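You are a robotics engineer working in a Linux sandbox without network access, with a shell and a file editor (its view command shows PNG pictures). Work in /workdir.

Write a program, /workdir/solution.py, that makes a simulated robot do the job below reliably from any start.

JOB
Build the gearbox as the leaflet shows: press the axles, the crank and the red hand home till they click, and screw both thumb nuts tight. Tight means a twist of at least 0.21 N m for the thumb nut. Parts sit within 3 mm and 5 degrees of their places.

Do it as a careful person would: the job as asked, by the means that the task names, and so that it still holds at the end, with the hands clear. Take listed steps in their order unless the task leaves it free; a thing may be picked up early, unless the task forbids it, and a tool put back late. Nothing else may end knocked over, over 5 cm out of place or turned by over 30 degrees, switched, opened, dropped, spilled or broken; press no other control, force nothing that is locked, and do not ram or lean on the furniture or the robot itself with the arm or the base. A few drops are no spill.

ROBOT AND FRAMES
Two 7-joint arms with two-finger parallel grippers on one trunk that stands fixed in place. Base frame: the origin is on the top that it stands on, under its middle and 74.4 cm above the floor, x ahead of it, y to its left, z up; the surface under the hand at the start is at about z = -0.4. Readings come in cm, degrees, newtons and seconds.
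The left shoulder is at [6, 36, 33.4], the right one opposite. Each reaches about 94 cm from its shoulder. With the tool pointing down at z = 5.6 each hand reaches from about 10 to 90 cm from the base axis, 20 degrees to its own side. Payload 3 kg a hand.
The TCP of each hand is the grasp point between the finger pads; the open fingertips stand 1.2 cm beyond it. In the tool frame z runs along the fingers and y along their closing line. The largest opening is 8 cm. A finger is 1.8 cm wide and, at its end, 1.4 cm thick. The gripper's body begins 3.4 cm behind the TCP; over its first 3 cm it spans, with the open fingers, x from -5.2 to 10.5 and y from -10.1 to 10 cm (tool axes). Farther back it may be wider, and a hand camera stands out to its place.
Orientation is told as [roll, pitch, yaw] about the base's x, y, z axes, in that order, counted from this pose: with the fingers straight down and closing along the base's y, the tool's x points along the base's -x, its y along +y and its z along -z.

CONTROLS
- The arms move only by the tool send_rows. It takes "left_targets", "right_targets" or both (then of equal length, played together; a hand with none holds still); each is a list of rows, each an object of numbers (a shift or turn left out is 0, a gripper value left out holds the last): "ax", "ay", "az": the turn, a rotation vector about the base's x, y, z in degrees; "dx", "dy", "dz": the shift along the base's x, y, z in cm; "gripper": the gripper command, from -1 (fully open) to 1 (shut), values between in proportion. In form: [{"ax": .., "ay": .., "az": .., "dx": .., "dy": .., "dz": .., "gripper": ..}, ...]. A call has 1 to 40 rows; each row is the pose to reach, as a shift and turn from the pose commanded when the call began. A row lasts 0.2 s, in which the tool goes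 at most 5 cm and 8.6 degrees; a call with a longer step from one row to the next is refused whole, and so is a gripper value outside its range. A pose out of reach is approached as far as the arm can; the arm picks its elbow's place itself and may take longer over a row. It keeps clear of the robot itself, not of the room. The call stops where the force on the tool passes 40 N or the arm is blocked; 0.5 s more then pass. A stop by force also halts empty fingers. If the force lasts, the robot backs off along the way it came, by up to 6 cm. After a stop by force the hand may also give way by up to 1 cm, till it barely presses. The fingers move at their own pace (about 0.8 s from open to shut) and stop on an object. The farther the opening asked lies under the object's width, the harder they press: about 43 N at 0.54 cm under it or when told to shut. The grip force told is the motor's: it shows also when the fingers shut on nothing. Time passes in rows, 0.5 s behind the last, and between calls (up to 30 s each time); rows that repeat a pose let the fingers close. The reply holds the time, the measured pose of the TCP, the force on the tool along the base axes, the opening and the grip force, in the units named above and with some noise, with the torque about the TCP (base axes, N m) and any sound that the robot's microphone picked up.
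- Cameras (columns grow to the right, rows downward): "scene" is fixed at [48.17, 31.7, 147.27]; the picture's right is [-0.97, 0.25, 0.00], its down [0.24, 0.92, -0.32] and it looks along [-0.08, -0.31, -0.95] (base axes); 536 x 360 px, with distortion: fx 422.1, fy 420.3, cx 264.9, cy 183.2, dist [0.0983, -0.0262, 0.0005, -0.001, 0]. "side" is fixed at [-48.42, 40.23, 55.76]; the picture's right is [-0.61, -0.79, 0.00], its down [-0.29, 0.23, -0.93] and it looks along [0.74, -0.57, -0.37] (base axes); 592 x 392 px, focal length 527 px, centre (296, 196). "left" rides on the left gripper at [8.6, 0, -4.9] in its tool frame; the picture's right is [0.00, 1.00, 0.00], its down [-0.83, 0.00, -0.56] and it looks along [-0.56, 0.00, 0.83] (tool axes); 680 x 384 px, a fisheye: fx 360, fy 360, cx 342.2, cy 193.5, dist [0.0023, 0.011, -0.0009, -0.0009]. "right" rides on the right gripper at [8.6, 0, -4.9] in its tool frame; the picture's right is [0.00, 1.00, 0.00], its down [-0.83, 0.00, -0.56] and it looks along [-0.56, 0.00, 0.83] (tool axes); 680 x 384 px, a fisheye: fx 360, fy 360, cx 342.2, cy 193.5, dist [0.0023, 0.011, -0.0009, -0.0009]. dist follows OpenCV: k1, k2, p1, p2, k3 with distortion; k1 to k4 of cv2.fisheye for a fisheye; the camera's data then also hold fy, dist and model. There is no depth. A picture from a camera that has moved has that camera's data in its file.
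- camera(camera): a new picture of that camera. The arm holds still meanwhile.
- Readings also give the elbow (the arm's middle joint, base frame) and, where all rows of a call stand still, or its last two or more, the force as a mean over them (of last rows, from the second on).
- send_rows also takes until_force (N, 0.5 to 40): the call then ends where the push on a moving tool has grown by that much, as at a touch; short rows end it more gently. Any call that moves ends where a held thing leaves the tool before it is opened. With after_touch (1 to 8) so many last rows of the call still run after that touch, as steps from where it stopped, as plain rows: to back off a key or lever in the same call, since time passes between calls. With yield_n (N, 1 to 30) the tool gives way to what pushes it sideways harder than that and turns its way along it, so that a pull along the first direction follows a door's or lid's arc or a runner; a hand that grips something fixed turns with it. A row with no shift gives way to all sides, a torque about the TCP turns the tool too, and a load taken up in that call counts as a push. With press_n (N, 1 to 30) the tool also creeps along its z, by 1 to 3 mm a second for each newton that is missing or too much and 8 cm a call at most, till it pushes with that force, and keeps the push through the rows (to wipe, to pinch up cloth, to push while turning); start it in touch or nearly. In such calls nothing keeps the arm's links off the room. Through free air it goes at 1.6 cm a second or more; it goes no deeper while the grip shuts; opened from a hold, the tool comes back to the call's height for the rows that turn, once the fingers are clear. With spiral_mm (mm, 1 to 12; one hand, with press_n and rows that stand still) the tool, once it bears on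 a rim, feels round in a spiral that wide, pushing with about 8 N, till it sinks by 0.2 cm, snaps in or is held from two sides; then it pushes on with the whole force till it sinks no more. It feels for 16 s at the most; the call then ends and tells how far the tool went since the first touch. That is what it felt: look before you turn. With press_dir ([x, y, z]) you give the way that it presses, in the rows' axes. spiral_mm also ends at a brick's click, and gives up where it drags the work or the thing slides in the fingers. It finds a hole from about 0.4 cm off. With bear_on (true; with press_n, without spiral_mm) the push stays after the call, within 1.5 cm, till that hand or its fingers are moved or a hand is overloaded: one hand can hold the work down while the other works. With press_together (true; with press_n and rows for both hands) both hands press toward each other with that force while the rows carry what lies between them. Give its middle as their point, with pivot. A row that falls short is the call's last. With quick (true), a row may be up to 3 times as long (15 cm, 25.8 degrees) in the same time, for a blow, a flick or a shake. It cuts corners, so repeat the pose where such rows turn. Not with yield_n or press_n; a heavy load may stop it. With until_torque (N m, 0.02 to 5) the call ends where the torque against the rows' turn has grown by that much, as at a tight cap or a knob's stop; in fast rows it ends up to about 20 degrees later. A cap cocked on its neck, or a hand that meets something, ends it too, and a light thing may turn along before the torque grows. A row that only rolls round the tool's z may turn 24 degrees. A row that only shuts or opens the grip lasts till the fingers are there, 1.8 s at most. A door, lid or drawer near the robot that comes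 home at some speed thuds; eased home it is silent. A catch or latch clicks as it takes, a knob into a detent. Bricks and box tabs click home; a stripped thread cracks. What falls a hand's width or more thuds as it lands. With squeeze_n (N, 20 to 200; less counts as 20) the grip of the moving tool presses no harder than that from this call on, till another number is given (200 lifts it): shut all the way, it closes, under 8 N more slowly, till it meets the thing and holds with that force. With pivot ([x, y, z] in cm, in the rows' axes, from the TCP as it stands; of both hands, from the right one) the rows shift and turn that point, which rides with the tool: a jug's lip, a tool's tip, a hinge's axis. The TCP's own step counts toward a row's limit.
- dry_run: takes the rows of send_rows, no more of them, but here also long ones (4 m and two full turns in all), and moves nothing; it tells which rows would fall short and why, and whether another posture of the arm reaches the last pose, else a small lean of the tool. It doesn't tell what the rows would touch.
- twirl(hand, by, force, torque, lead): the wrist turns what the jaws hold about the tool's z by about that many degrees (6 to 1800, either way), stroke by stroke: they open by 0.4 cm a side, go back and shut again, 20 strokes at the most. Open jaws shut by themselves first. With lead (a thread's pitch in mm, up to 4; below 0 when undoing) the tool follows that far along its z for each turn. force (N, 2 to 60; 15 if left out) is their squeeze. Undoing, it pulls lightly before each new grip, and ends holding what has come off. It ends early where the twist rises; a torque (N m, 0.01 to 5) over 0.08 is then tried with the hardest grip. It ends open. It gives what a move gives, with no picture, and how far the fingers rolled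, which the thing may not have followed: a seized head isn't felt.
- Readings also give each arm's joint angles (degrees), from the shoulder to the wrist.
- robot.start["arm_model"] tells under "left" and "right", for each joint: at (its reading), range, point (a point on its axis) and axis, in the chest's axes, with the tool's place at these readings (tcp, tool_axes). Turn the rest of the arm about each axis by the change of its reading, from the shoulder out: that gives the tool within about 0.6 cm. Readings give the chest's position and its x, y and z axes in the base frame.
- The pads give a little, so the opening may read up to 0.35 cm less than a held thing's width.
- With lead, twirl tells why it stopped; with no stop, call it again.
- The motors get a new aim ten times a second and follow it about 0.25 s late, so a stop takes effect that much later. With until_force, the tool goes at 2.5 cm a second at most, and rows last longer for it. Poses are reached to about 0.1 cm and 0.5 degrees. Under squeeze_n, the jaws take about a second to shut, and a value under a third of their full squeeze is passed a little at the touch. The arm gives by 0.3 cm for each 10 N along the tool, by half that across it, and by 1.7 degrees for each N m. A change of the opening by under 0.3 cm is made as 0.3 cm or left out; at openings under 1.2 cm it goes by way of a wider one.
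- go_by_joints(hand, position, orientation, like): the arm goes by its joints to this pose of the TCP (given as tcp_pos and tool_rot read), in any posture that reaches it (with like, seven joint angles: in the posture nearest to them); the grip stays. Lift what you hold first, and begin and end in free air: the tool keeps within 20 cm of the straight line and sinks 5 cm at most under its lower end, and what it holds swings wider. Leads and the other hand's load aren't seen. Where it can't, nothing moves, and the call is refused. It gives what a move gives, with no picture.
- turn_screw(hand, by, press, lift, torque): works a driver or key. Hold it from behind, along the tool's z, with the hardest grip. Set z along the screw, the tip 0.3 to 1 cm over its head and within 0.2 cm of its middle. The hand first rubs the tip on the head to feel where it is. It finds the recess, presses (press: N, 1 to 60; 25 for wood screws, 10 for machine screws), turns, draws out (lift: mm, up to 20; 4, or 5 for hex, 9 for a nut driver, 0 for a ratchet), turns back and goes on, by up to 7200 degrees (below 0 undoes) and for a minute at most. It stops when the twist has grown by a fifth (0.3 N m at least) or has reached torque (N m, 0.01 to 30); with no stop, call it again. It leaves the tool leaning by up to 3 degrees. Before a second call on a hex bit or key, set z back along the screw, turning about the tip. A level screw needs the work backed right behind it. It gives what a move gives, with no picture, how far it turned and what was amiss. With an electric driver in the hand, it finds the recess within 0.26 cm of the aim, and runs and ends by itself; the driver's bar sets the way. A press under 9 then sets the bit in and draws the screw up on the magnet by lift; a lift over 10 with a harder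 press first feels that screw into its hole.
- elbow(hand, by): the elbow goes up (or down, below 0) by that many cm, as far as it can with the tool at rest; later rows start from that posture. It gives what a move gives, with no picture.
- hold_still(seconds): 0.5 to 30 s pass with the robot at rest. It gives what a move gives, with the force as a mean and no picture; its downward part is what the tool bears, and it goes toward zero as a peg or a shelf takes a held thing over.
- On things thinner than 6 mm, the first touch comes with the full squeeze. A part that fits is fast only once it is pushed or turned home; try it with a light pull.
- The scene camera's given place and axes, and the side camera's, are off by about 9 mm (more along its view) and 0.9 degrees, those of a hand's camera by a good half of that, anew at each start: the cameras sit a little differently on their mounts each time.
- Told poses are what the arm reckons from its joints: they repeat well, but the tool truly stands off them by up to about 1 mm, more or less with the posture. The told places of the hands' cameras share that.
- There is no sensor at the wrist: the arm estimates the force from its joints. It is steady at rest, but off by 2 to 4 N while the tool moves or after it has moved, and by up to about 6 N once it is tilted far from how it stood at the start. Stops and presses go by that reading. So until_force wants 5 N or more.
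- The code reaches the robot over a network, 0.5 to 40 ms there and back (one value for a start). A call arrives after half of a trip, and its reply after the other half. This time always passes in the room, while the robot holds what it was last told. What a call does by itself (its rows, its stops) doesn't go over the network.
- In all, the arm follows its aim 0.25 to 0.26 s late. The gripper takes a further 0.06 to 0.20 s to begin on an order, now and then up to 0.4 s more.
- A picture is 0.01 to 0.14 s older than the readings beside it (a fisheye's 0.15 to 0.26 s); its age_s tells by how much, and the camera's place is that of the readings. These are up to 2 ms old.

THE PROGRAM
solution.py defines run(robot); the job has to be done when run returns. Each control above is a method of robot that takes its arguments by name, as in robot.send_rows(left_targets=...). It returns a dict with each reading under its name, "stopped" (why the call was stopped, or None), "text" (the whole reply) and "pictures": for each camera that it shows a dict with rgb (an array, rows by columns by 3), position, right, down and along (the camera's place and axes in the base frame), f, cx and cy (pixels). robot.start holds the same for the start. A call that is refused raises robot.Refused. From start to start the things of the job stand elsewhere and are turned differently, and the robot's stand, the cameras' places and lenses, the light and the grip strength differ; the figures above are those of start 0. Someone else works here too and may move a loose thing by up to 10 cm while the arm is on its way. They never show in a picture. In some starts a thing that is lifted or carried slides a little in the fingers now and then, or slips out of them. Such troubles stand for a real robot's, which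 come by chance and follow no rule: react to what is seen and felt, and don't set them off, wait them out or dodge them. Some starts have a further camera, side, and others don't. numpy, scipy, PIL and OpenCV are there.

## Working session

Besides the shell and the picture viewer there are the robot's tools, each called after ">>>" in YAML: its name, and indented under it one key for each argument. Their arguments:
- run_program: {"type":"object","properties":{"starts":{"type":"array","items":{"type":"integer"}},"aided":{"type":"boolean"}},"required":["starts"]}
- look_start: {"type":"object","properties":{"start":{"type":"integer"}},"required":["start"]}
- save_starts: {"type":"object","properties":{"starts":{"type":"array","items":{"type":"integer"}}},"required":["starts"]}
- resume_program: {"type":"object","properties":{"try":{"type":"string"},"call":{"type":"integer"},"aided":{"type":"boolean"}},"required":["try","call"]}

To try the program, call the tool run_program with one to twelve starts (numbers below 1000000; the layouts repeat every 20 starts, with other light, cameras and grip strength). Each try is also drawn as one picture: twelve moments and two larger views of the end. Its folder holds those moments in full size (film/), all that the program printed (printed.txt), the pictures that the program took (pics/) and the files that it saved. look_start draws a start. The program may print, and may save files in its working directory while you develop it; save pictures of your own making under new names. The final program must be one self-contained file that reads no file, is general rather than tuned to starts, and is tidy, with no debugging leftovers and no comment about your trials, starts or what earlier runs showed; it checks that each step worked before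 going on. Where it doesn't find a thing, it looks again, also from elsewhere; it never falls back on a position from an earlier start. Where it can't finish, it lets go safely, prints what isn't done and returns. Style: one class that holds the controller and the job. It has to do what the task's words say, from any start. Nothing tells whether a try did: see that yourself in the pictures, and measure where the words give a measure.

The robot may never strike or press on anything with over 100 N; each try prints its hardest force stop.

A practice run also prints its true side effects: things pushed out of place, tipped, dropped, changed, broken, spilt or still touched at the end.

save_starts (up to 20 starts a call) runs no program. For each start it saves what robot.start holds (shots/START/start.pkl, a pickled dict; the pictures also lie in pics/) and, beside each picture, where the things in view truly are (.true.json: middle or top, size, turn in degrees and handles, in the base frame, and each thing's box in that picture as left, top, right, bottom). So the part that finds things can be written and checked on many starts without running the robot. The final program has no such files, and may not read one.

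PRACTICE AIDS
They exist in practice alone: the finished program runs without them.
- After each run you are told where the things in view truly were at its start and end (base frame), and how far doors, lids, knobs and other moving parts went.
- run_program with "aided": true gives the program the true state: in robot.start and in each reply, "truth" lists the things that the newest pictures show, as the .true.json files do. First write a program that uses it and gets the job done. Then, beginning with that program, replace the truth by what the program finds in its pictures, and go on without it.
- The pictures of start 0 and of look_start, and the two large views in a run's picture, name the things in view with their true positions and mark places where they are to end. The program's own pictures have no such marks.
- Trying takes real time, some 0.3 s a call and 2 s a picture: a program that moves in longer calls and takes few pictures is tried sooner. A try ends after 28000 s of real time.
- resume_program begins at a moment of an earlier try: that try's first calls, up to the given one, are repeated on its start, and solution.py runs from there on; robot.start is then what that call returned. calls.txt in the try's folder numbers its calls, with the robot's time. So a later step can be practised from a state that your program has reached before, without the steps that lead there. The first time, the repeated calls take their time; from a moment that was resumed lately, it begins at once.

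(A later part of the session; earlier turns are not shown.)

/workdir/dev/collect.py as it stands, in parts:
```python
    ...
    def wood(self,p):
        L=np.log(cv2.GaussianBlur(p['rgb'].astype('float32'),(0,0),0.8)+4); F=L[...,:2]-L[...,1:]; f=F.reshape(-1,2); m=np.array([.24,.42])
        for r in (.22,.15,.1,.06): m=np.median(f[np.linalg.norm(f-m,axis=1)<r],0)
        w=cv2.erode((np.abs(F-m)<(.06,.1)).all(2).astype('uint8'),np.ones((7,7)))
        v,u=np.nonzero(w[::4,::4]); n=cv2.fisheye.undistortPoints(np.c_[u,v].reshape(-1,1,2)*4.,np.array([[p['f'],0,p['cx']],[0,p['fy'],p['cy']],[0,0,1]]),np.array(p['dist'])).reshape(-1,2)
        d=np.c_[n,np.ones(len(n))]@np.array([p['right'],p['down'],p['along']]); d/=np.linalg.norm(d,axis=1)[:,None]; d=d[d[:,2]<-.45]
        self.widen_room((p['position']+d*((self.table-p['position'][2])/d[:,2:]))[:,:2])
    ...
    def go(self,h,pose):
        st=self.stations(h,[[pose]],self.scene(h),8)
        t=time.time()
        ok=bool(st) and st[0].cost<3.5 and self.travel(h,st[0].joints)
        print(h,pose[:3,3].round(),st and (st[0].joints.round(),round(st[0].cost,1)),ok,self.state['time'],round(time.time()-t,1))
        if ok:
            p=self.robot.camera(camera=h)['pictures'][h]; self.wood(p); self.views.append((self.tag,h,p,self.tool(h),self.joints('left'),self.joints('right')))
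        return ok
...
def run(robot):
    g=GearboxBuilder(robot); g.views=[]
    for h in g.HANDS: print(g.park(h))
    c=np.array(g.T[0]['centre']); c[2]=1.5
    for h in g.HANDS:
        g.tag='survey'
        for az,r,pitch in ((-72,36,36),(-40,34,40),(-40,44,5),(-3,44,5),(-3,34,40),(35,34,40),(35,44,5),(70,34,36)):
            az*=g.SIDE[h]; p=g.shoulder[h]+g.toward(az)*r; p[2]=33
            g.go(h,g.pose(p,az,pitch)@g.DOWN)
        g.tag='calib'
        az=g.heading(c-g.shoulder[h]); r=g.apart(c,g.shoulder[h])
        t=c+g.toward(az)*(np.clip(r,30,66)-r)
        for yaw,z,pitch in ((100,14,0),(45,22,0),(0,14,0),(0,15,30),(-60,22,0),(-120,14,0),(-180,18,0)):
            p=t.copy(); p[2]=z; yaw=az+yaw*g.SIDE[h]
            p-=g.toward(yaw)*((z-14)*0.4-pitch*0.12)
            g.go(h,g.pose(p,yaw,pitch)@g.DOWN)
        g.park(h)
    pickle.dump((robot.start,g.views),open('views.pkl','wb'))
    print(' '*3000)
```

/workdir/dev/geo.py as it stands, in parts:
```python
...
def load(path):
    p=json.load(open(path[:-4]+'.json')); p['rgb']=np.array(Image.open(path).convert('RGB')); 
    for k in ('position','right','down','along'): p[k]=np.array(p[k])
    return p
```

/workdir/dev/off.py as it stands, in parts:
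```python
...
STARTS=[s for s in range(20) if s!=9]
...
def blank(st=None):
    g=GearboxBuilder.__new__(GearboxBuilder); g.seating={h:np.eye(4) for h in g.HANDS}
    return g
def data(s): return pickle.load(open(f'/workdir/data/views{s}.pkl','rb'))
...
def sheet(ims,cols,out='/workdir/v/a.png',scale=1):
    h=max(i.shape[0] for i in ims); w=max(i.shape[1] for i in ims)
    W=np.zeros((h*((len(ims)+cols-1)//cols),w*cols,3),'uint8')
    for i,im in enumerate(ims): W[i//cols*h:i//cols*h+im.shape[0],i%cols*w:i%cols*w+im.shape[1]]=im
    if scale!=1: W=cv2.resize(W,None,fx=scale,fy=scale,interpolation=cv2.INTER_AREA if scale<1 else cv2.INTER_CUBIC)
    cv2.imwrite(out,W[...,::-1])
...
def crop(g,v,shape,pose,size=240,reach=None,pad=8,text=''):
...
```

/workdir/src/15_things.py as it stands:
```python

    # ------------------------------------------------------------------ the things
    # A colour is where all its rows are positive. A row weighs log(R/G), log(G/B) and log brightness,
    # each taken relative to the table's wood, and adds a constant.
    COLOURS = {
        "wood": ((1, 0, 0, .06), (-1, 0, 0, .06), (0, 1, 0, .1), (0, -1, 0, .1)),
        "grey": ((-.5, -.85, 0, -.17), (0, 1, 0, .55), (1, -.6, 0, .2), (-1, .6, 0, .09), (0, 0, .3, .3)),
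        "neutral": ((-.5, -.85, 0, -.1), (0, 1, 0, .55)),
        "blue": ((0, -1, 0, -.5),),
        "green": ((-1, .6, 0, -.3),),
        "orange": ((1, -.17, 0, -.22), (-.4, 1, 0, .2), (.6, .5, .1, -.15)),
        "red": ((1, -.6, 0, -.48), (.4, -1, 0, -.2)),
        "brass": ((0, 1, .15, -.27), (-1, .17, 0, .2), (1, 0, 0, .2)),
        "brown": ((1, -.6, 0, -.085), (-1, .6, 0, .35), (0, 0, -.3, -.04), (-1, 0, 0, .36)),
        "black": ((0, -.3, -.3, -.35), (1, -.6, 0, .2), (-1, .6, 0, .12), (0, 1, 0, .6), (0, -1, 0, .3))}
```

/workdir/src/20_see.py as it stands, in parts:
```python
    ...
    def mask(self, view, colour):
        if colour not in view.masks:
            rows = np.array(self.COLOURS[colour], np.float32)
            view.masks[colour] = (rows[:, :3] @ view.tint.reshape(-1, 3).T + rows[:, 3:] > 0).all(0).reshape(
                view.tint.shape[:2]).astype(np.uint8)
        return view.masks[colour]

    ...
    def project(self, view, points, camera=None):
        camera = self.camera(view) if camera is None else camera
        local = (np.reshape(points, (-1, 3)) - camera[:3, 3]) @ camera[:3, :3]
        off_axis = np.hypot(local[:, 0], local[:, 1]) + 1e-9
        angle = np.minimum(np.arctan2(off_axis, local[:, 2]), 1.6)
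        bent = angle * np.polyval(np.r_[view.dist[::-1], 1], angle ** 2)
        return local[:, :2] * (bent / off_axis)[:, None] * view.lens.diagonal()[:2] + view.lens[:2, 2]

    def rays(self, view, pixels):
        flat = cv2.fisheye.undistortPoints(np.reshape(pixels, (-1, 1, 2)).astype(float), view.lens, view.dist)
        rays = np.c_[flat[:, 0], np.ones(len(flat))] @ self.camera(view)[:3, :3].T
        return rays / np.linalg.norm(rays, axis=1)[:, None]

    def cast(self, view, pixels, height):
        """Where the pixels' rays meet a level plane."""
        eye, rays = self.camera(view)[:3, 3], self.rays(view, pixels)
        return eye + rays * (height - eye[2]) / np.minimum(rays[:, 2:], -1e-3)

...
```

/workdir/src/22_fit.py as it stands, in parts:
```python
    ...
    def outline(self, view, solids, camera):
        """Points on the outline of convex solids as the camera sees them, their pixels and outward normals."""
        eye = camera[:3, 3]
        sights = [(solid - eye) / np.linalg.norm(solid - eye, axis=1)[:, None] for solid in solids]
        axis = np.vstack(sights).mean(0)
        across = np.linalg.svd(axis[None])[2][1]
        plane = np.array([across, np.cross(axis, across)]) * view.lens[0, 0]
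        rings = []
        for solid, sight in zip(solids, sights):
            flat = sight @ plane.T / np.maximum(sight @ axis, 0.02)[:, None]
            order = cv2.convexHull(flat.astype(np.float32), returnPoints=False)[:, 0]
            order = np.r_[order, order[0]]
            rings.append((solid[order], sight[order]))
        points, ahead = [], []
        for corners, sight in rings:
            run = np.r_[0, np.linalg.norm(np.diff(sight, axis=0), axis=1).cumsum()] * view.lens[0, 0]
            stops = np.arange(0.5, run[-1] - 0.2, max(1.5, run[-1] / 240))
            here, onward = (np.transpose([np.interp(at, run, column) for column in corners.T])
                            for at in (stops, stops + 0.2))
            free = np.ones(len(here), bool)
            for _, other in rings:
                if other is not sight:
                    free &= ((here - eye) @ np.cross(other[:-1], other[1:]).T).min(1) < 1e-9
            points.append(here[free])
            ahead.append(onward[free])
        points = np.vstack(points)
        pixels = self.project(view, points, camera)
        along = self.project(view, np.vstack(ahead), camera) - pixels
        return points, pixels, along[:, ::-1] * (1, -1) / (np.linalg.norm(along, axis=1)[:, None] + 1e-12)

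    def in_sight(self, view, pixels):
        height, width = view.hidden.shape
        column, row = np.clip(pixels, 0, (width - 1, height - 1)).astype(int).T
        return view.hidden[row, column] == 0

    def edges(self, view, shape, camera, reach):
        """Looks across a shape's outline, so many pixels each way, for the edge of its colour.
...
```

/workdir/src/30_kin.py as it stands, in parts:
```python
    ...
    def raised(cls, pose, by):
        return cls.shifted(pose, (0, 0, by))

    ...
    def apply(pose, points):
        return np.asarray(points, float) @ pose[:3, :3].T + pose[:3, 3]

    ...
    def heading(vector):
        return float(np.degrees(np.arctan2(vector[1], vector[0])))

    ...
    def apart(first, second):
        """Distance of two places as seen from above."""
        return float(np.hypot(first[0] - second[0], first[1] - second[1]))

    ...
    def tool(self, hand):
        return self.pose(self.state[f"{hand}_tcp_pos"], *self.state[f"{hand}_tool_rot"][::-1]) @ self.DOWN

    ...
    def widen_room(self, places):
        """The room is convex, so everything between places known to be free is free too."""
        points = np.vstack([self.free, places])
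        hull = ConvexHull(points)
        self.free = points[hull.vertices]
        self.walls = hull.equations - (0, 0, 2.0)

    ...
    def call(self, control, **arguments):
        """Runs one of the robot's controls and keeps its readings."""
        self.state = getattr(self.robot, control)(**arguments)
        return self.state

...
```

```bash
cd /workdir && python3 - <<'E'
s=open('/workdir/src/15_things.py').read()
s=s.replace('''        "grey":''','''        "beech": ((1, .2, 0, -.052), (-1, 0, 0, .2), (-1, .6, 0, .075), (0, -1, -.15, .27)),
        "grey":''')
s+='''    PLATE = 2.0
    HOLES = (-8.175, -2.725, 2.725, 8.175)
    STUDS = (-14.7, 14.7)
    STUD_TOP = 10.8
    # The map of the table has cells of 1 cm and reaches this far each way from the robot.
    MAP = 130
    # The leaflet leans back from its lower edge by at least this slope, and is no higher than this.
    LEAN, LEAFLET_TOP = 0.4, 28.5
'''
open('/workdir/src/15_things.py','w').write(s)
E
cat > src/18_kinds.py <<'E'

    # ================================================================== the kit
    def catalogue(self):
        """Every kind of thing: its coloured solids (z is its axis, 0 its foot) and the ways it can lie."""
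        cylinder, box = self.cylinder, self.box

        def kind(count, shape, rests=((0, 0),), turns=1, rough=0.0, lift=0.0):
            corners = np.vstack([np.vstack(solids) for solids in shape.values()])
            poses = [self.pose(pitch=pitch, roll=roll) for pitch, roll in rests]
            colour, solids = next(iter(shape.items()))
            cue = np.vstack(solids)
            return SimpleNamespace(
                count=count, shape=shape, turns=turns, rough=rough, corners=corners, colour=colour,
                rests=[self.raised(pose, lift - self.apply(pose, corners)[:, 2].min()) for pose in poses],
                middle=(np.vstack(solids[0]).mean(0) + (cue.min(0) + cue.max(0)) / 2) / 2,
                area=ConvexHull(cue, qhull_options="QJ").area / 4)

        def turned(colour, *steps):
            return {colour: [cylinder(radius, 0, top) for radius, top in steps]}

        label = box((9.5, 15.5), (-4.7, -2.9), (self.PLATE + 0.04,))
        pointer = np.array([(x, y, z) for x, y in ((0.9, 0.4), (0.9, -0.4), (2.35, 0)) for z in (0, 0.45)])
        return {
            "base": kind(1, {"green": [label], "orange": [label * (-1, 1, 1)],
                             "grey": [box((-16.5, 16.5), (-5, 5), (self.PLATE,))],
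                             "black": [cylinder(0.43, self.PLATE, self.PLATE, x) for x in self.HOLES]},
                         turns=2, lift=self.PLATE),
            "holder": kind(1, {"beech": [box((-8, 8), (-2.5, 2.5), (0, 3))]}, turns=2, rough=0.2),
            "axle": kind(4, {"grey": [cylinder(0.39, 7.43, 7.43)]}, lift=8.03),
            "short collar": kind(2, turned("brass", (0.9, 1.0))),
            "medium collar": kind(1, turned("brass", (0.9, 2.1))),
            "tall collar": kind(1, turned("brass", (0.9, 3.2))),
            "pinion": kind(1, turned("orange", (1.85, 1), (0.9, 5.6), (0.5, 6.85)), rough=0.15),
            "white gear": kind(1, turned("grey", (3.55, 1), (1.05, 4.3)), rough=0.2),
            "blue gear": kind(1, turned("blue", (3.55, 1), (1.05, 3.2)), rough=0.2),
            "green gear": kind(1, turned("green", (3.55, 1), (0.9, 4.05), (0.5, 5.3)), rough=0.2),
            "sleeve": kind(2, turned("black", (1.1, 5.35))),
            "bridge": kind(1, {"brown": [box((-16.5, 16.5), (-1.6, 1.6), (0, 1))]}, turns=2),
            "ring": kind(1, turned("brass", (2.5, 0.9))),
            "nut": kind(2, {"brass": [cylinder(1.48, 0.5, 1.6), cylinder(0.7, 0, 0.6)]}),
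            "crank": kind(1, {"orange": [cylinder(1.1, 0, 1.6), box((0, 3.92), (-0.65, 0.65), (0, 0.6))],
                              "black": [cylinder(0.57, 0.6, 2.8, 3.33)]}, ((6.5, 90), (6.5, -90)), turns=8),
            "red hand": kind(1, {"red": [cylinder(1.1, 0, 1.6), pointer]}, turns=12)}
E
cat > src/24_find.py <<'E'

    # ================================================================== finding things
    def agreement(self, view, kind, pose):
        """The share of a thing's visible outline that the picture bears out, or None if little of it is in sight."""
        if self.in_sight(view, self.project(view, self.apply(pose, kind.corners))).mean() < 0.5:
            return None
        camera = np.linalg.inv(pose) @ self.camera(view)
        slack = 1.5 + (0.03 + kind.rough) * view.lens[0, 0] / np.linalg.norm(camera[:3, 3] - kind.middle)
        rows = self.edges(view, kind.shape, camera, int(2 * slack) + 1)
        return float(np.sum(np.clip(rows[:, 8], 0, 1) * np.exp(-(rows[:, 7] / slack) ** 2)) / max(len(rows), 1))

    def belief(self, views, kind, pose):
        """How well the better views agree with a thing in a pose."""
        shares = sorted(share for share in (self.agreement(view, kind, pose) for view in views) if share is not None)
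        best = shares[len(shares) // 3:]
        return sum(best) / (len(best) + 0.15)

    def blobs(self, view, kind):
        """Place and long direction of each patch that has a kind's colour and about its size."""
        count, labels, stats, centres = cv2.connectedComponentsWithStats(self.mask(view, kind.colour) & ~view.hidden)
        height = self.table + self.apply(kind.rests[0], kind.middle)[2]
        places = self.cast(view, np.nan_to_num(centres), height)
        distance = np.linalg.norm(places - self.camera(view)[:3, 3], axis=1)
        size = stats[:, 4] * (distance / view.lens[0, 0]) ** 2 / kind.area
        likely = (stats[:, 4] > 20) & (size > 0.3) & (size < 3.5) & (distance < 70) & self.on_table(places)
        for index in np.flatnonzero(likely[1:]) + 1:
            spots = self.cast(view, cv2.findNonZero((labels == index).astype(np.uint8)), height)
            long_way = np.linalg.svd(spots - spots.mean(0), full_matrices=False)[2][0]
            run = (spots - places[index]) @ long_way
            yield distance[index], view, places[index] + long_way * (run.min() + run.max()) / 2, self.heading(long_way)

    def nearest_views(self, views, place, count):
        seeing = [view for view in views if self.in_sight(view, self.project(view, place))[0]]
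        return sorted(seeing, key=lambda view: np.linalg.norm(view.told[:3, 3] - place))[:count]

    def candidates(self, views, name):
        """Every place where the pictures may show a thing of one kind, with its best pose there."""
        kind, found, tried = self.kinds[name], [], []
        for _, view, place, long_way in sorted((blob for view in views for blob in self.blobs(view, kind)),
                                               key=lambda blob: blob[0]):
            if (sum(self.apart(place, other) < 1.5 for other in tried) > 1
                    or any(part.belief > 0.7 and self.apart(place, self.middle(part)) < 2 for part in found)):
                continue
            tried.append(place)
            trials = []
            for rest in kind.rests:
                turns = kind.turns if abs(rest[2, 2]) > 0.99 else 8
                spread = (1.5, 1.5, 0, 0, 0, 20 * (turns > 1))
                for turn in range(turns):
                    pose = self.pose((0, 0, self.table), long_way + turn * 360 / turns) @ rest
                    pose[:2, 3] += (place - self.apply(pose, kind.middle))[:2]
                    pose = self.fit([view], kind.shape, pose, spread, (14, 7, 4) if kind.area > 5 else (6, 3))
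                    trials.append((self.agreement(view, kind, pose) or 0, pose, spread))
            share, pose, spread = max(trials, key=lambda trial: trial[0])
            if share > 0.3:
                near = self.nearest_views(views, place, 4)
                pose = self.fit(near, kind.shape, pose, np.add(spread, (0, 0, 0.05, 0, 0, 0)), (6, 4))
                found.append(SimpleNamespace(name=name, kind=kind, pose=pose, belief=self.belief(near, kind, pose)))
        return found

    def middle(self, part):
        return self.apply(part.pose, part.kind.middle)

    # ================================================================== the table
    def chart(self, view):
        """Enters the bare wood that a picture shows into the map of the table."""
        bare = cv2.erode(self.mask(view, "wood"), np.ones((5, 5)))
        pixels = np.argwhere(bare[::3, ::3])[:, ::-1] * 3
        if len(pixels):
            pixels = pixels[self.rays(view, pixels)[:, 2] < -0.45]
        if len(pixels):
            places = self.cast(view, pixels, self.table)
            self.wood[self.cells(places)] = 1
            self.widen_room(places[:, :2])

    def cells(self, places):
        index = np.clip(np.rint(places[..., :2]).astype(int) + self.MAP, 0, 2 * self.MAP - 1)
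        return index[..., 0], index[..., 1]

    def outline_unknown(self, known=()):
        """Maps the distance from the wide stretches where no wood was seen; the leaflet stands in one of them."""
        grid = np.dstack(np.mgrid[-self.MAP:self.MAP, -self.MAP:self.MAP])
        covered = (grid @ self.walls[:, :2].T + self.walls[:, 2]).max(-1) < -2
        covered &= cv2.morphologyEx(self.wood, cv2.MORPH_CLOSE, np.ones((3, 3))) == 0
        covered &= (grid[..., 0] > 22) | (np.abs(grid[..., 1]) > 56)
        wide = cv2.distanceTransform(covered.astype(np.uint8), cv2.DIST_L2, 5) > 8
        covered &= cv2.distanceTransform((~wide).astype(np.uint8), cv2.DIST_L2, 5) < 12
        self.margin = (cv2.distanceTransform((~covered).astype(np.uint8), cv2.DIST_L2, 5).clip(0, 99)
                       - cv2.distanceTransform(covered.astype(np.uint8), cv2.DIST_L2, 5))

    def on_table(self, places):
        inside = (places[:, :2] @ self.walls[:, :2].T + self.walls[:, 2]).max(1) < -2
        return inside & (self.margin[self.cells(places)] > 0)
E
cat > dev/t_find.py <<'E'
exec(open('/workdir/dev/off.py').read())
C=pickle.load(open('/workdir/data/calib.pkl','rb'))
TN={'gearbox base':'base','short brass collar':'short collar','medium brass collar':'medium collar','tall brass collar':'tall collar','input pinion':'pinion','output gear':'green gear','pillar sleeve':'sleeve','wooden bridge':'bridge','scale ring':'ring','steel axle':'axle'}
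def tname(t): return TN.get(t['name']) or ('white gear' if t['size'][2]>4 else 'blue gear')
def setup(s):
    g=blank(); st,V=data(s); g.kinds=g.catalogue(); g.table=st['truth'][0]['foot_top_z'][0]
    g.wood=np.zeros((2*g.MAP,2*g.MAP),'uint8'); g.free=np.array([(-35,-36),(-35,36),(6,50),(6,-50)],float)
    for h in g.HANDS: g.seating[h]=C[s,h][0]
    vs=[g.view(v[1],v[2],v[3],8) for v in V if v[0]=='survey']
    for v in vs: g.chart(v)
    g.outline_unknown()
    return g,st,vs
if __name__=='__main__':
  maps=[];ALL={}
  for s in [int(a) for a in sys.argv[1:]] or STARTS:
    g,st,vs=setup(s); t=time.time(); out=[]; cand=[]
    for n in g.kinds: cand+=g.candidates(vs,n)
    cand.sort(key=lambda p:-p.belief); parts=[]; nxt={}
    for p in cand:
        if any(g.apart(g.middle(p),g.middle(q))<1.6 and 'holder' not in (p.name,q.name) or (p.name==q.name and g.apart(g.middle(p),g.middle(q))<p.kind.area**.5) for q in parts): continue
        if sum(q.name==p.name for q in parts)<p.kind.count: parts.append(p)
        else: nxt.setdefault(p.name,p.belief)
    for T in st['truth']:
        d=min([g.apart(p.pose[:3,3],T['centre']) for p in parts if p.name==tname(T)]+[99])
        if d>.4: out.append(f"MISS {tname(T)} {T['centre']} {d:.1f}")
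    out+=[f'{p.name} {p.belief:.2f}' for p in parts if p.belief<.62]+[f'next {n} {b:.2f}' for n,b in nxt.items() if b>.42]
    print(s,len(parts),round(time.time()-t,1),'; '.join(out)); ALL[s]=[(p.name,p.pose) for p in parts]
    im=np.dstack([g.wood*120,g.wood*90,(g.margin<0)*200]).astype('uint8'); im=cv2.resize(im,None,fx=2,fy=2,interpolation=0)
    for p in parts: cv2.circle(im,tuple(((p.pose[1::-1,3]+g.MAP)*2).astype(int)),3,(255,255,255),-1)
    im=im[200:470,50:470][::-1,::-1].copy(); cv2.putText(im,str(s),(3,14),0,.5,(255,255,0)); maps.append(im)
  sheet(maps,5,scale=.9)
  if len(ALL)>15: pickle.dump(ALL,open('/workdir/data/parts.pkl','wb'))
E
python3 dev/t_find.py
```

```text
0 22 3.2 MISS short collar [8.0, -50.9, 0.1] 14.2; MISS short collar [24.2, -38.6, 0.1] 10.5; MISS medium collar [46.3, -52.8, 0.7] 13.0; MISS tall collar [22.3, -49.0, 1.2] 37.6; MISS axle [29.8, 15.4, 4.0] 4.0; sleeve 0.57; short collar 0.57; nut 0.55; tall collar 0.40; medium collar 0.38; next axle 0.66; next bridge 0.59; next short collar 0.48; next sleeve 0.43
1 22 3.5 MISS short collar [42.3, -11.7, 0.0] 19.2; MISS medium collar [33.7, 5.7, 0.6] 18.3; MISS tall collar [15.4, 3.7, 1.1] 70.9; MISS pinion [34.0, 58.4, 3.0] 0.6; MISS white gear [11.7, 23.1, 1.7] 18.8; MISS blue gear [35.3, 77.5, 1.1] 0.7; MISS axle [23.6, 67.6, 3.9] 0.4; MISS axle [24.5, 63.7, 3.9] 3.7; axle 0.60; short collar 0.60; base 0.59; red hand 0.57; blue gear 0.55; crank 0.54; axle 0.53; bridge 0.51; nut 0.48; short collar 0.48; white gear 0.44; tall collar 0.39; next sleeve 0.62; next axle 0.46; next short collar 0.45
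2 22 4.0 MISS short collar [59.0, -52.9, 0.1] 16.2; MISS medium collar [45.0, -41.4, 0.6] 18.3; medium collar 0.52; next bridge 0.69; next short collar 0.61; next sleeve 0.53; next axle 0.50; next pinion 0.48; next white gear 0.46; next holder 0.45; next medium collar 0.43; next tall collar 0.42
3 22 3.1 MISS short collar [31.8, -12.1, 0.5] 8.2; MISS medium collar [15.0, 15.3, 1.0] 54.7; MISS tall collar [35.9, -34.9, 1.6] 29.8; short collar 0.54; tall collar 0.43; next sleeve 0.65; next axle 0.61; next bridge 0.54; next short collar 0.54; next holder 0.45; next white gear 0.44; next medium collar 0.42
4 22 3.1 MISS short collar [20.5, -31.4, -0.5] 12.9; MISS medium collar [33.2, -29.4, 0.1] 21.7; MISS tall collar [32.5, -7.6, 0.6] 18.5; sleeve 0.62; medium collar 0.61; short collar 0.54; ring 0.48; tall collar 0.42; next short collar 0.50
5 22 2.8 MISS short collar [33.5, -16.3, -0.1] 43.8; MISS tall collar [9.4, 20.1, 1.0] 43.7; sleeve 0.60; medium collar 0.56; short collar 0.42; tall collar 0.29; next axle 0.57
6 22 3.3 MISS short collar [38.1, -25.6, 0.5] 12.2; MISS short collar [42.9, -19.9, 0.5] 12.1; MISS medium collar [38.0, 10.9, 1.0] 36.3; MISS tall collar [49.2, -30.2, 1.6] 14.8; sleeve 0.60; ring 0.60; tall collar 0.46; medium collar 0.43; next short collar 0.55; next bridge 0.51; next axle 0.46; next white gear 0.46
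7 22 2.9 MISS short collar [17.5, -11.2, 0.0] 11.0; MISS medium collar [47.9, -9.4, 0.6] 19.6; MISS tall collar [29.9, -17.3, 1.1] 18.5; ring 0.61; short collar 0.56; tall collar 0.45; next short collar 0.55; next bridge 0.55; next axle 0.50; next white gear 0.46
8 22 2.8 MISS short collar [39.2, -6.3, -0.3] 27.3; MISS medium collar [27.2, -30.8, 0.3] 43.0; MISS tall collar [21.5, 11.6, 0.8] 34.7; tall collar 0.41; next bridge 0.58; next short collar 0.56; next white gear 0.49; next axle 0.45; next medium collar 0.43
10 22 3.0 MISS short collar [17.5, 20.5, -0.3] 37.2; MISS medium collar [58.5, -25.0, 0.3] 47.1; MISS tall collar [20.3, 2.8, 0.8] 31.7; sleeve 0.62; ring 0.61; short collar 0.59; red hand 0.58; tall collar 0.34; next short collar 0.47
11 22 2.6 MISS short collar [8.8, 11.9, 0.0] 10.4; MISS medium collar [-10.2, -18.3, 0.5] 30.4; MISS tall collar [6.9, 6.9, 1.1] 43.1; short collar 0.52; tall collar 0.44; nut 0.36; next bridge 0.71; next sleeve 0.68; next holder 0.49; next short collar 0.48; next axle 0.45
12 22 2.7 MISS short collar [21.3, 24.3, -0.4] 9.3; MISS medium collar [20.2, 15.0, 0.1] 44.9; MISS tall collar [60.0, -5.1, 0.7] 14.8; short collar 0.61; short collar 0.56; tall collar 0.29; next bridge 0.61; next axle 0.44; next short collar 0.43; next white gear 0.42
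13 22 3.0 MISS short collar [42.8, -21.9, 0.3] 16.6; MISS medium collar [15.6, -26.5, 0.9] 16.0; MISS tall collar [27.0, -15.3, 1.4] 16.9; base 0.61; crank 0.59; medium collar 0.56; short collar 0.52; tall collar 0.32; next short collar 0.50; next sleeve 0.49; next white gear 0.42
14 22 2.7 MISS short collar [25.1, -6.1, 0.3] 20.3; MISS medium collar [47.1, -28.6, 0.8] 7.8; MISS tall collar [41.0, -33.4, 1.4] 19.1; short collar 0.58; tall collar 0.39; next bridge 0.70; next short collar 0.49; next axle 0.43
15 22 2.5 MISS short collar [0.8, -9.7, -0.3] 25.8; MISS medium collar [24.1, -31.1, 0.2] 20.0; MISS tall collar [42.2, -22.6, 0.8] 15.3; short collar 0.52; tall collar 0.29; next bridge 0.65; next sleeve 0.48
16 22 3.0 MISS short collar [12.2, -18.6, -0.3] 15.8; MISS medium collar [14.4, -28.5, 0.2] 28.7; MISS tall collar [21.2, -1.0, 0.8] 18.6; short collar 0.53; medium collar 0.39; tall collar 0.22; next bridge 0.67; next axle 0.64; next white gear 0.42
17 22 2.8 MISS short collar [44.0, -33.5, -0.2] 17.9; MISS medium collar [17.2, -0.2, 0.3] 46.8; MISS tall collar [58.3, -22.5, 0.9] 34.1; short collar 0.51; tall collar 0.40; next bridge 0.66; next axle 0.50; next short collar 0.47
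18 22 3.0 MISS short collar [19.6, -26.9, 0.4] 21.2; MISS medium collar [19.1, -55.1, 1.0] 21.0; MISS tall collar [28.6, -36.4, 1.5] 14.2; axle 0.60; axle 0.56; short collar 0.54; short collar 0.50; tall collar 0.43; next medium collar 0.60; next bridge 0.51; next sleeve 0.50; next axle 0.47; next holder 0.45
19 22 2.7 MISS short collar [26.4, -34.9, -0.1] 21.9; MISS short collar [24.3, -44.3, -0.1] 27.2; MISS medium collar [14.1, -16.8, 0.5] 21.9; MISS tall collar [47.7, -31.0, 1.0] 27.0; medium collar 0.39; tall collar 0.28; next axle 0.43; next short collar 0.43
```

View /workdir/v/a.png

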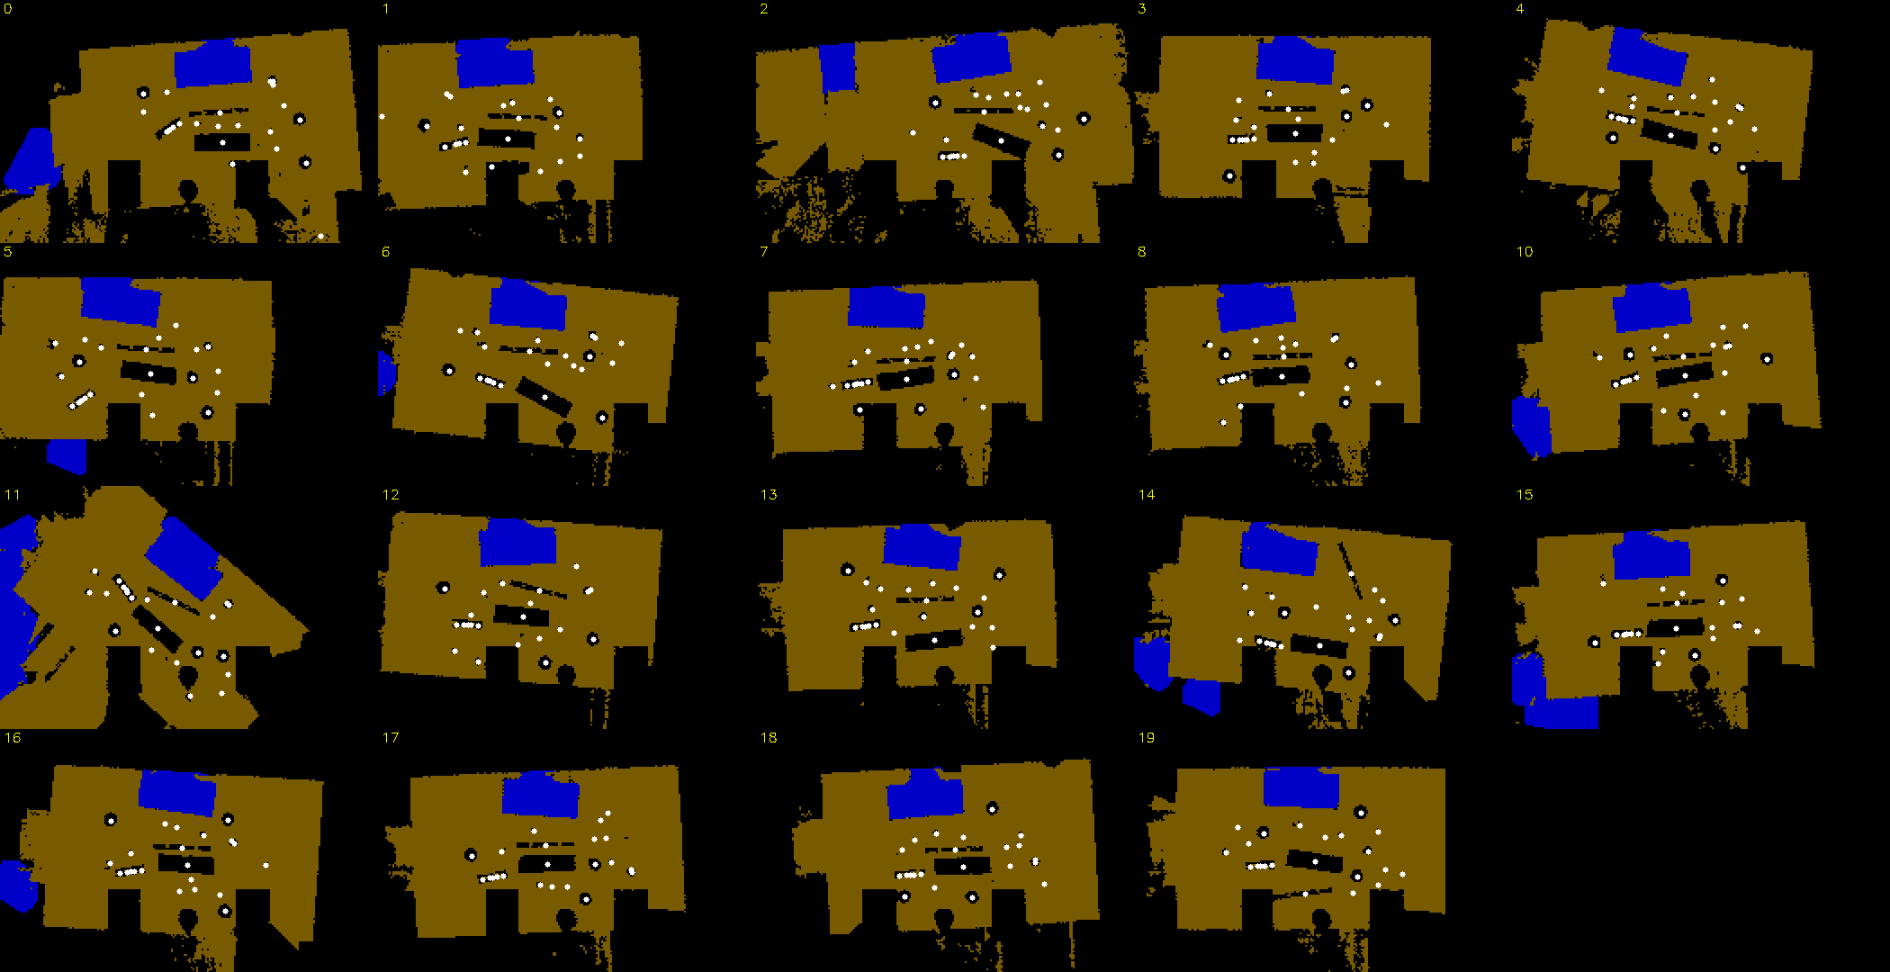

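```bash
cd /workdir && cat > /tmp/t.py <<'E'
__name__='x'
exec(open('/workdir/dev/t_find.py').read())
ims=[]
for s in (6,10):
    g,st,vs=setup(s)
    for T in st['truth']:
        if 'collar' not in T['name']: continue
        P=g.pose((*T['centre'][:2],g.table)); near=g.nearest_views(vs,P[:3,3],4)
        for n in ('short collar','medium collar','tall collar'):
            k=g.kinds[n]; Q=g.fit(near,k.shape,P,(1.5,1.5,.05,0,0,0),(6,4))
            print(s,T['name'],n,[round(g.agreement(v,k,Q) or 0,2) for v in near],Q[:3,3]-P[:3,3])
            if n==tname(T): ims+=[crop(g,v,k.shape,Q,200,reach=4) for v in (near*4)[:4]]
sheet(ims,8)
E
python3 /tmp/t.py
```

```text
6 short brass collar short collar [0.44, 0.69, 0.58, 0.47] [-0.03   0.101  0.   ]
6 short brass collar medium collar [0.39, 0.5, 0.44, 0.3] [-0.067  0.151 -0.004]
6 short brass collar tall collar [0.38, 0.41, 0.33, 0.23] [0.015 0.093 0.001]
6 short brass collar short collar [0.69, 0.33, 0.45, 0.43] [ 0.042  0.049 -0.003]
6 short brass collar medium collar [0.45, 0.36, 0.38, 0.31] [-0.058  0.143 -0.003]
6 short brass collar tall collar [0.28, 0.32, 0.29, 0.23] [-0.03   0.255  0.   ]
6 medium brass collar short collar [0.64, 0.66, 0.69, 0.38] [-0.037 -0.195 -0.   ]
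6 medium brass collar medium collar [0.51, 0.6, 0.65, 0.51] [-0.055 -0.084 -0.012]
6 medium brass collar tall collar [0.48, 0.49, 0.45, 0.26] [-0.074 -0.128 -0.008]
6 tall brass collar short collar [0.56, 0.74, 0.79, 0.42] [ 0.206  0.038 -0.004]
6 tall brass collar medium collar [0.67, 0.59, 0.45, 0.71] [ 0.049 -0.019 -0.004]
6 tall brass collar tall collar [0.53, 0.55, 0.37, 0.56] [-0.074  0.023 -0.013]
10 short brass collar short collar [0.64, 0.38, 0.78, 0.43] [ 0.    -0.124 -0.001]
10 short brass collar medium collar [0.64, 0.35, 0.5, 0.28] [-0.011 -0.121 -0.   ]
10 short brass collar tall collar [0.67, 0.35, 0.43, 0.23] [ 0.022 -0.184  0.005]
10 short brass collar short collar [0.29, 0.55, 0.42, 0.49] [ 0.005 -0.008  0.002]
10 short brass collar medium collar [0.34, 0.44, 0.26, 0.23] [ 0.023 -0.128 -0.001]
10 short brass collar tall collar [0.33, 0.3, 0.21, 0.21] [-0.142  0.101  0.008]
10 medium brass collar short collar [0.81, 0.66, 0.35, 0.55] [0.127 0.062 0.008]
10 medium brass collar medium collar [0.72, 0.48, 0.38, 0.63] [ 0.007  0.087 -0.004]
10 medium brass collar tall collar [0.51, 0.41, 0.3, 0.43] [ 0.055  0.091 -0.003]
10 tall brass collar short collar [0.64, 0.61, 0.52, 0.66] [0.17  0.017 0.013]
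10 tall brass collar medium collar [0.73, 0.7, 0.46, 0.84] [ 0.15  -0.014  0.012]
10 tall brass collar tall collar [0.73, 0.59, 0.51, 0.51] [ 0.154 -0.018 -0.003]
```

View /workdir/v/a.png

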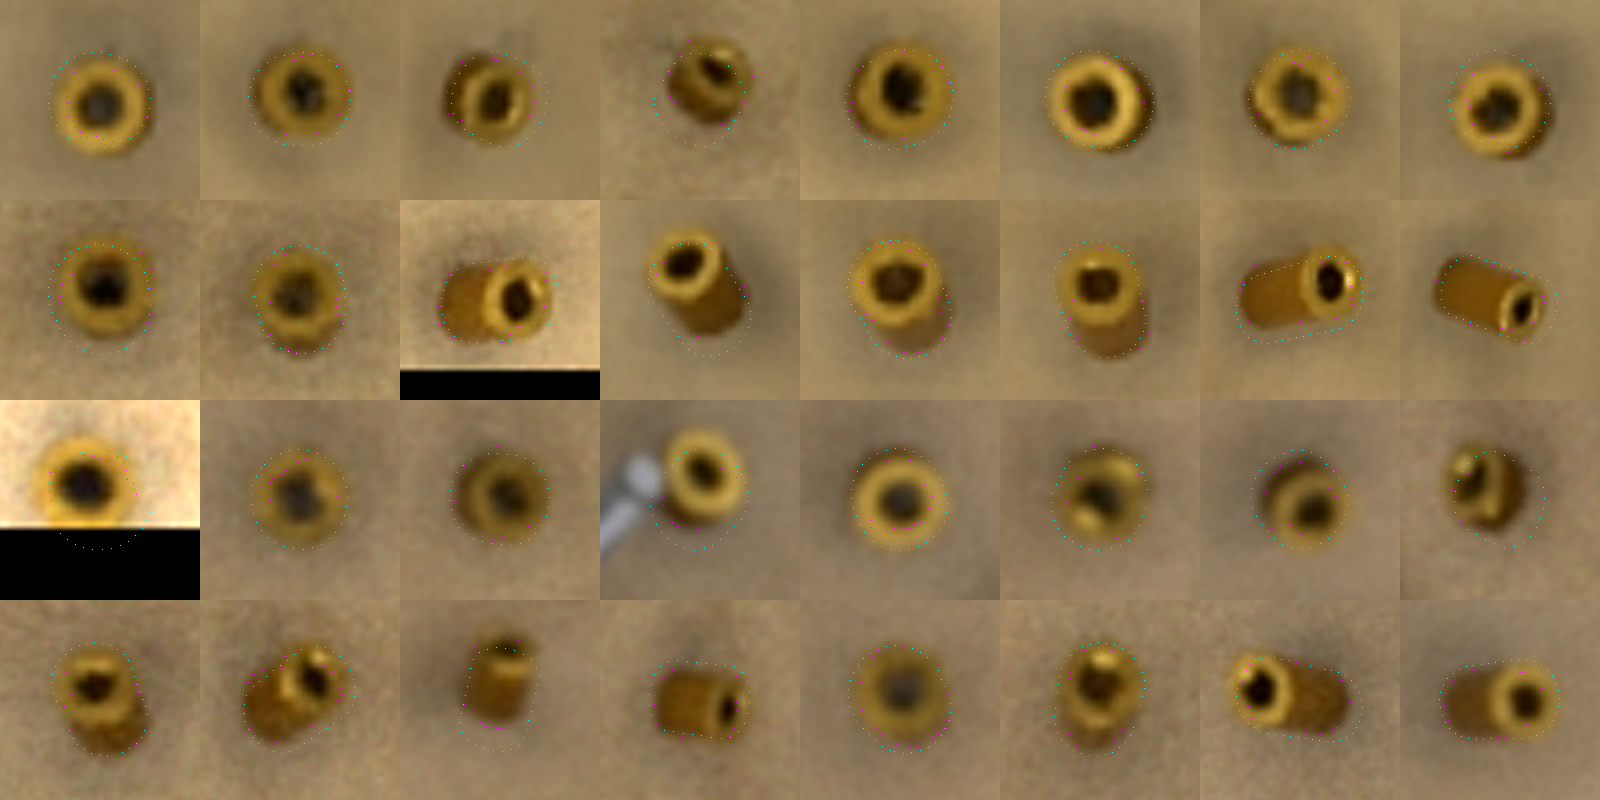

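```bash
cd /workdir && python3 - <<'E'
s=open('dev/collect.py').read()
s=s.replace("            p=self.robot.camera(camera=h)['pictures'][h];","""            p=self.robot.camera(camera=h)['pictures'][h]; ps=[p]; t0=self.tool(h)
            for k in range(2):
                self.call('hold_still',seconds=.5); ps.append(self.robot.camera(camera=h)['pictures'][h])
            G=[cv2.cvtColor(q['rgb'],cv2.COLOR_RGB2GRAY) for q in ps]; pts=cv2.goodFeaturesToTrack(G[0][:260],60,.05,8)
            print('   shift',[np.median(np.linalg.norm(cv2.calcOpticalFlowPyrLK(G[k],G[k+1],pts,None)[0]-pts,axis=2)).round(2) for k in (0,1)],(self.tool(h)-t0)[:3,3].round(2),ps[1]['along']-ps[0]['along'])
            p=ps[-1];""")
s=s.replace("((-72,36,36),(-40,34,40),(-40,44,5),(-3,44,5),(-3,34,40),(35,34,40),(35,44,5),(70,34,36))","((-72,36,36),(-40,34,40),(-40,44,5),(-3,44,5),(-3,34,40))")
open('solution.py','w').write(open('src/10_head.py').read()+open('src/30_kin.py').read()+s)
E
```

```text
(no output)
```

>>> run_program:
  starts: [6]
  aided: true

```text
start 6: the program ran to its end; ended at 115 s after 149 calls; force stops 0; side effects: none; picture: runs/012_start6/film.png
truly, at the start (base frame, cm): gearbox base middle [19.6, 12.1, 5.4], turned -118.0 degrees; short brass collar middle [38.1, -25.6, 0.5], turned -90.0 degrees; short brass collar middle [42.9, -19.9, 0.5], turned 76.0 degrees; medium brass collar middle [38.0, 10.9, 1.0], turned 25.0 degrees; tall brass collar middle [49.2, -30.2, 1.6], turned 88.0 degrees; input pinion middle [55.2, 49.9, 3.4], turned 165.0 degrees; double gear middle [8.1, -19.8, 2.1], turned 163.0 degrees; double gear middle [33.9, 65.1, 1.6], turned -68.0 degrees; output gear middle [41.5, -12.9, 2.6], turned -102.0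 degrees; pillar sleeve middle [56.2, 59.0, 2.6], turned -168.0 degrees; pillar sleeve middle [36.7, -3.7, 2.6], turned 35.0 degrees; wooden bridge middle [44.8, 20.8, 0.5], turned -93.0 degrees; scale ring middle [53.1, -14.5, 0.4], turned 15.0 degrees; steel axle middle [30.1, 48.1, 4.3], turned 160.0 degrees; steel axle middle [28.8, 44.4, 4.3], turned 160.0 degrees; steel axle middle [27.4, 40.6, 4.3], turned 160.0 degrees
truly, at the end (base frame, cm): gearbox base middle [19.6, 12.1, 5.4], turned -118.0 degrees; short brass collar middle [38.1, -25.6, 0.5], turned -90.0 degrees; short brass collar middle [42.9, -19.9, 0.5], turned 76.0 degrees; medium brass collar middle [38.0, 10.9, 1.0], turned 25.0 degrees; tall brass collar middle [49.2, -30.2, 1.6], turned 88.0 degrees; input pinion middle [55.2, 49.9, 3.4], turned 165.0 degrees; double gear middle [8.1, -19.8, 2.1], turned 163.0 degrees; double gear middle [33.9, 65.1, 1.6], turned -68.0 degrees; output gear middle [41.5, -12.9, 2.6], turned -102.0 degrees; pillar sleeve middle [56.2, 59.0, 2.6], turned -168.0 degrees; pillar sleeve middle [36.7, -3.7, 2.6], turned 35.0 degrees; wooden bridge middle [44.8, 20.8, 0.5], turned -93.0 degrees; scale ring middle [53.1, -14.5, 0.4], turned 15.0 degrees; steel axle middle [30.1, 48.1, 4.3], turned 160.0 degrees; steel axle middle [28.8, 44.4, 4.3], turned 160.0 degrees; steel axle middle [27.4, 40.6, 4.3], turned 160.0 degrees
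```

```bash
cd /workdir && grep shift runs/012_start6/printed.txt | sed 's/np.float32//g'
```

```text
   shift [(2.01), (0.11)] [0.   0.01 0.  ] [0.     0.0002 0.    ]
   shift [(2.56), (0.16)] [-0.01 -0.02  0.  ] [0.001  0.0011 0.    ]
   shift [(1.71), (0.09)] [-0.01 -0.02  0.01] [ 0.0006 -0.0011  0.0007]
   shift [(0.48), (0.25)] [ 0.   -0.02 -0.01] [2.e-04 0.e+00 1.e-04]
   shift [(1.31), (0.09)] [-0.01  0.   -0.01] [-1.5e-03  1.0e-04  1.0e-04]
   shift [(1.34), (0.11)] [ 0.01 -0.01  0.01] [-0.0008 -0.0001 -0.0005]
   shift [(0.45), (0.07)] [0.   0.   0.01] [-1.e-04  6.e-04 -2.e-04]
   shift [(0.18), (0.07)] [ 0.   -0.02  0.01] [ 1.e-04  2.e-04 -1.e-04]
   shift [(0.53), (0.12)] [0.04 0.02 0.  ] [-0.0009 -0.0016  0.0001]
   shift [(1.19), (0.24)] [0.02 0.   0.  ] [ 0.0008  0.0006 -0.0006]
   shift [(0.83), (0.08)] [ 0.    0.01 -0.01] [ 0.0002 -0.0006 -0.0001]
   shift [(1.19), (0.37)] [-0.01  0.    0.  ] [-1.2e-03 -6.0e-04  1.0e-04]
   shift [(1.33), (0.11)] [0.04 0.   0.02] [1.0e-04 1.4e-03 0.0e+00]
   shift [(2.3), (0.13)] [-0.03  0.05  0.01] [ 0.0013 -0.0016  0.    ]
   shift [(0.81), (0.1)] [ 0.   -0.01  0.  ] [0.0009 0.0005 0.0005]
   shift [(0.45), (0.12)] [-0.01  0.05 -0.01] [ 0.e+00 -1.e-04  0.e+00]
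   shift [(2.52), (0.06)] [0.01 0.   0.02] [-9.e-04 -2.e-04  1.e-04]
   shift [(0.74), (0.24)] [ 0.04 -0.02  0.02] [-0.0007  0.0007 -0.0006]
   shift [(1.53), (0.14)] [ 0.01  0.04 -0.08] [ 0.0004 -0.0018 -0.0003]
   shift [(0.27), (0.15)] [0.   0.01 0.06] [0.0006 0.0003 0.0003]
   shift [(0.45), (0.04)] [0.   0.02 0.01] [-1.e-04 -5.e-04  0.e+00]
   shift [(1.37), (0.03)] [-0.01  0.01 -0.02] [ 0.0003 -0.0008 -0.0005]
   shift [(0.93), (0.09)] [ 0.02 -0.03  0.02] [-1.0e-04  1.4e-03 -1.0e-04]
   shift [(2.01), (0.06)] [0.01 0.   0.  ] [-1.5e-03  6.0e-04 -1.0e-04]
```

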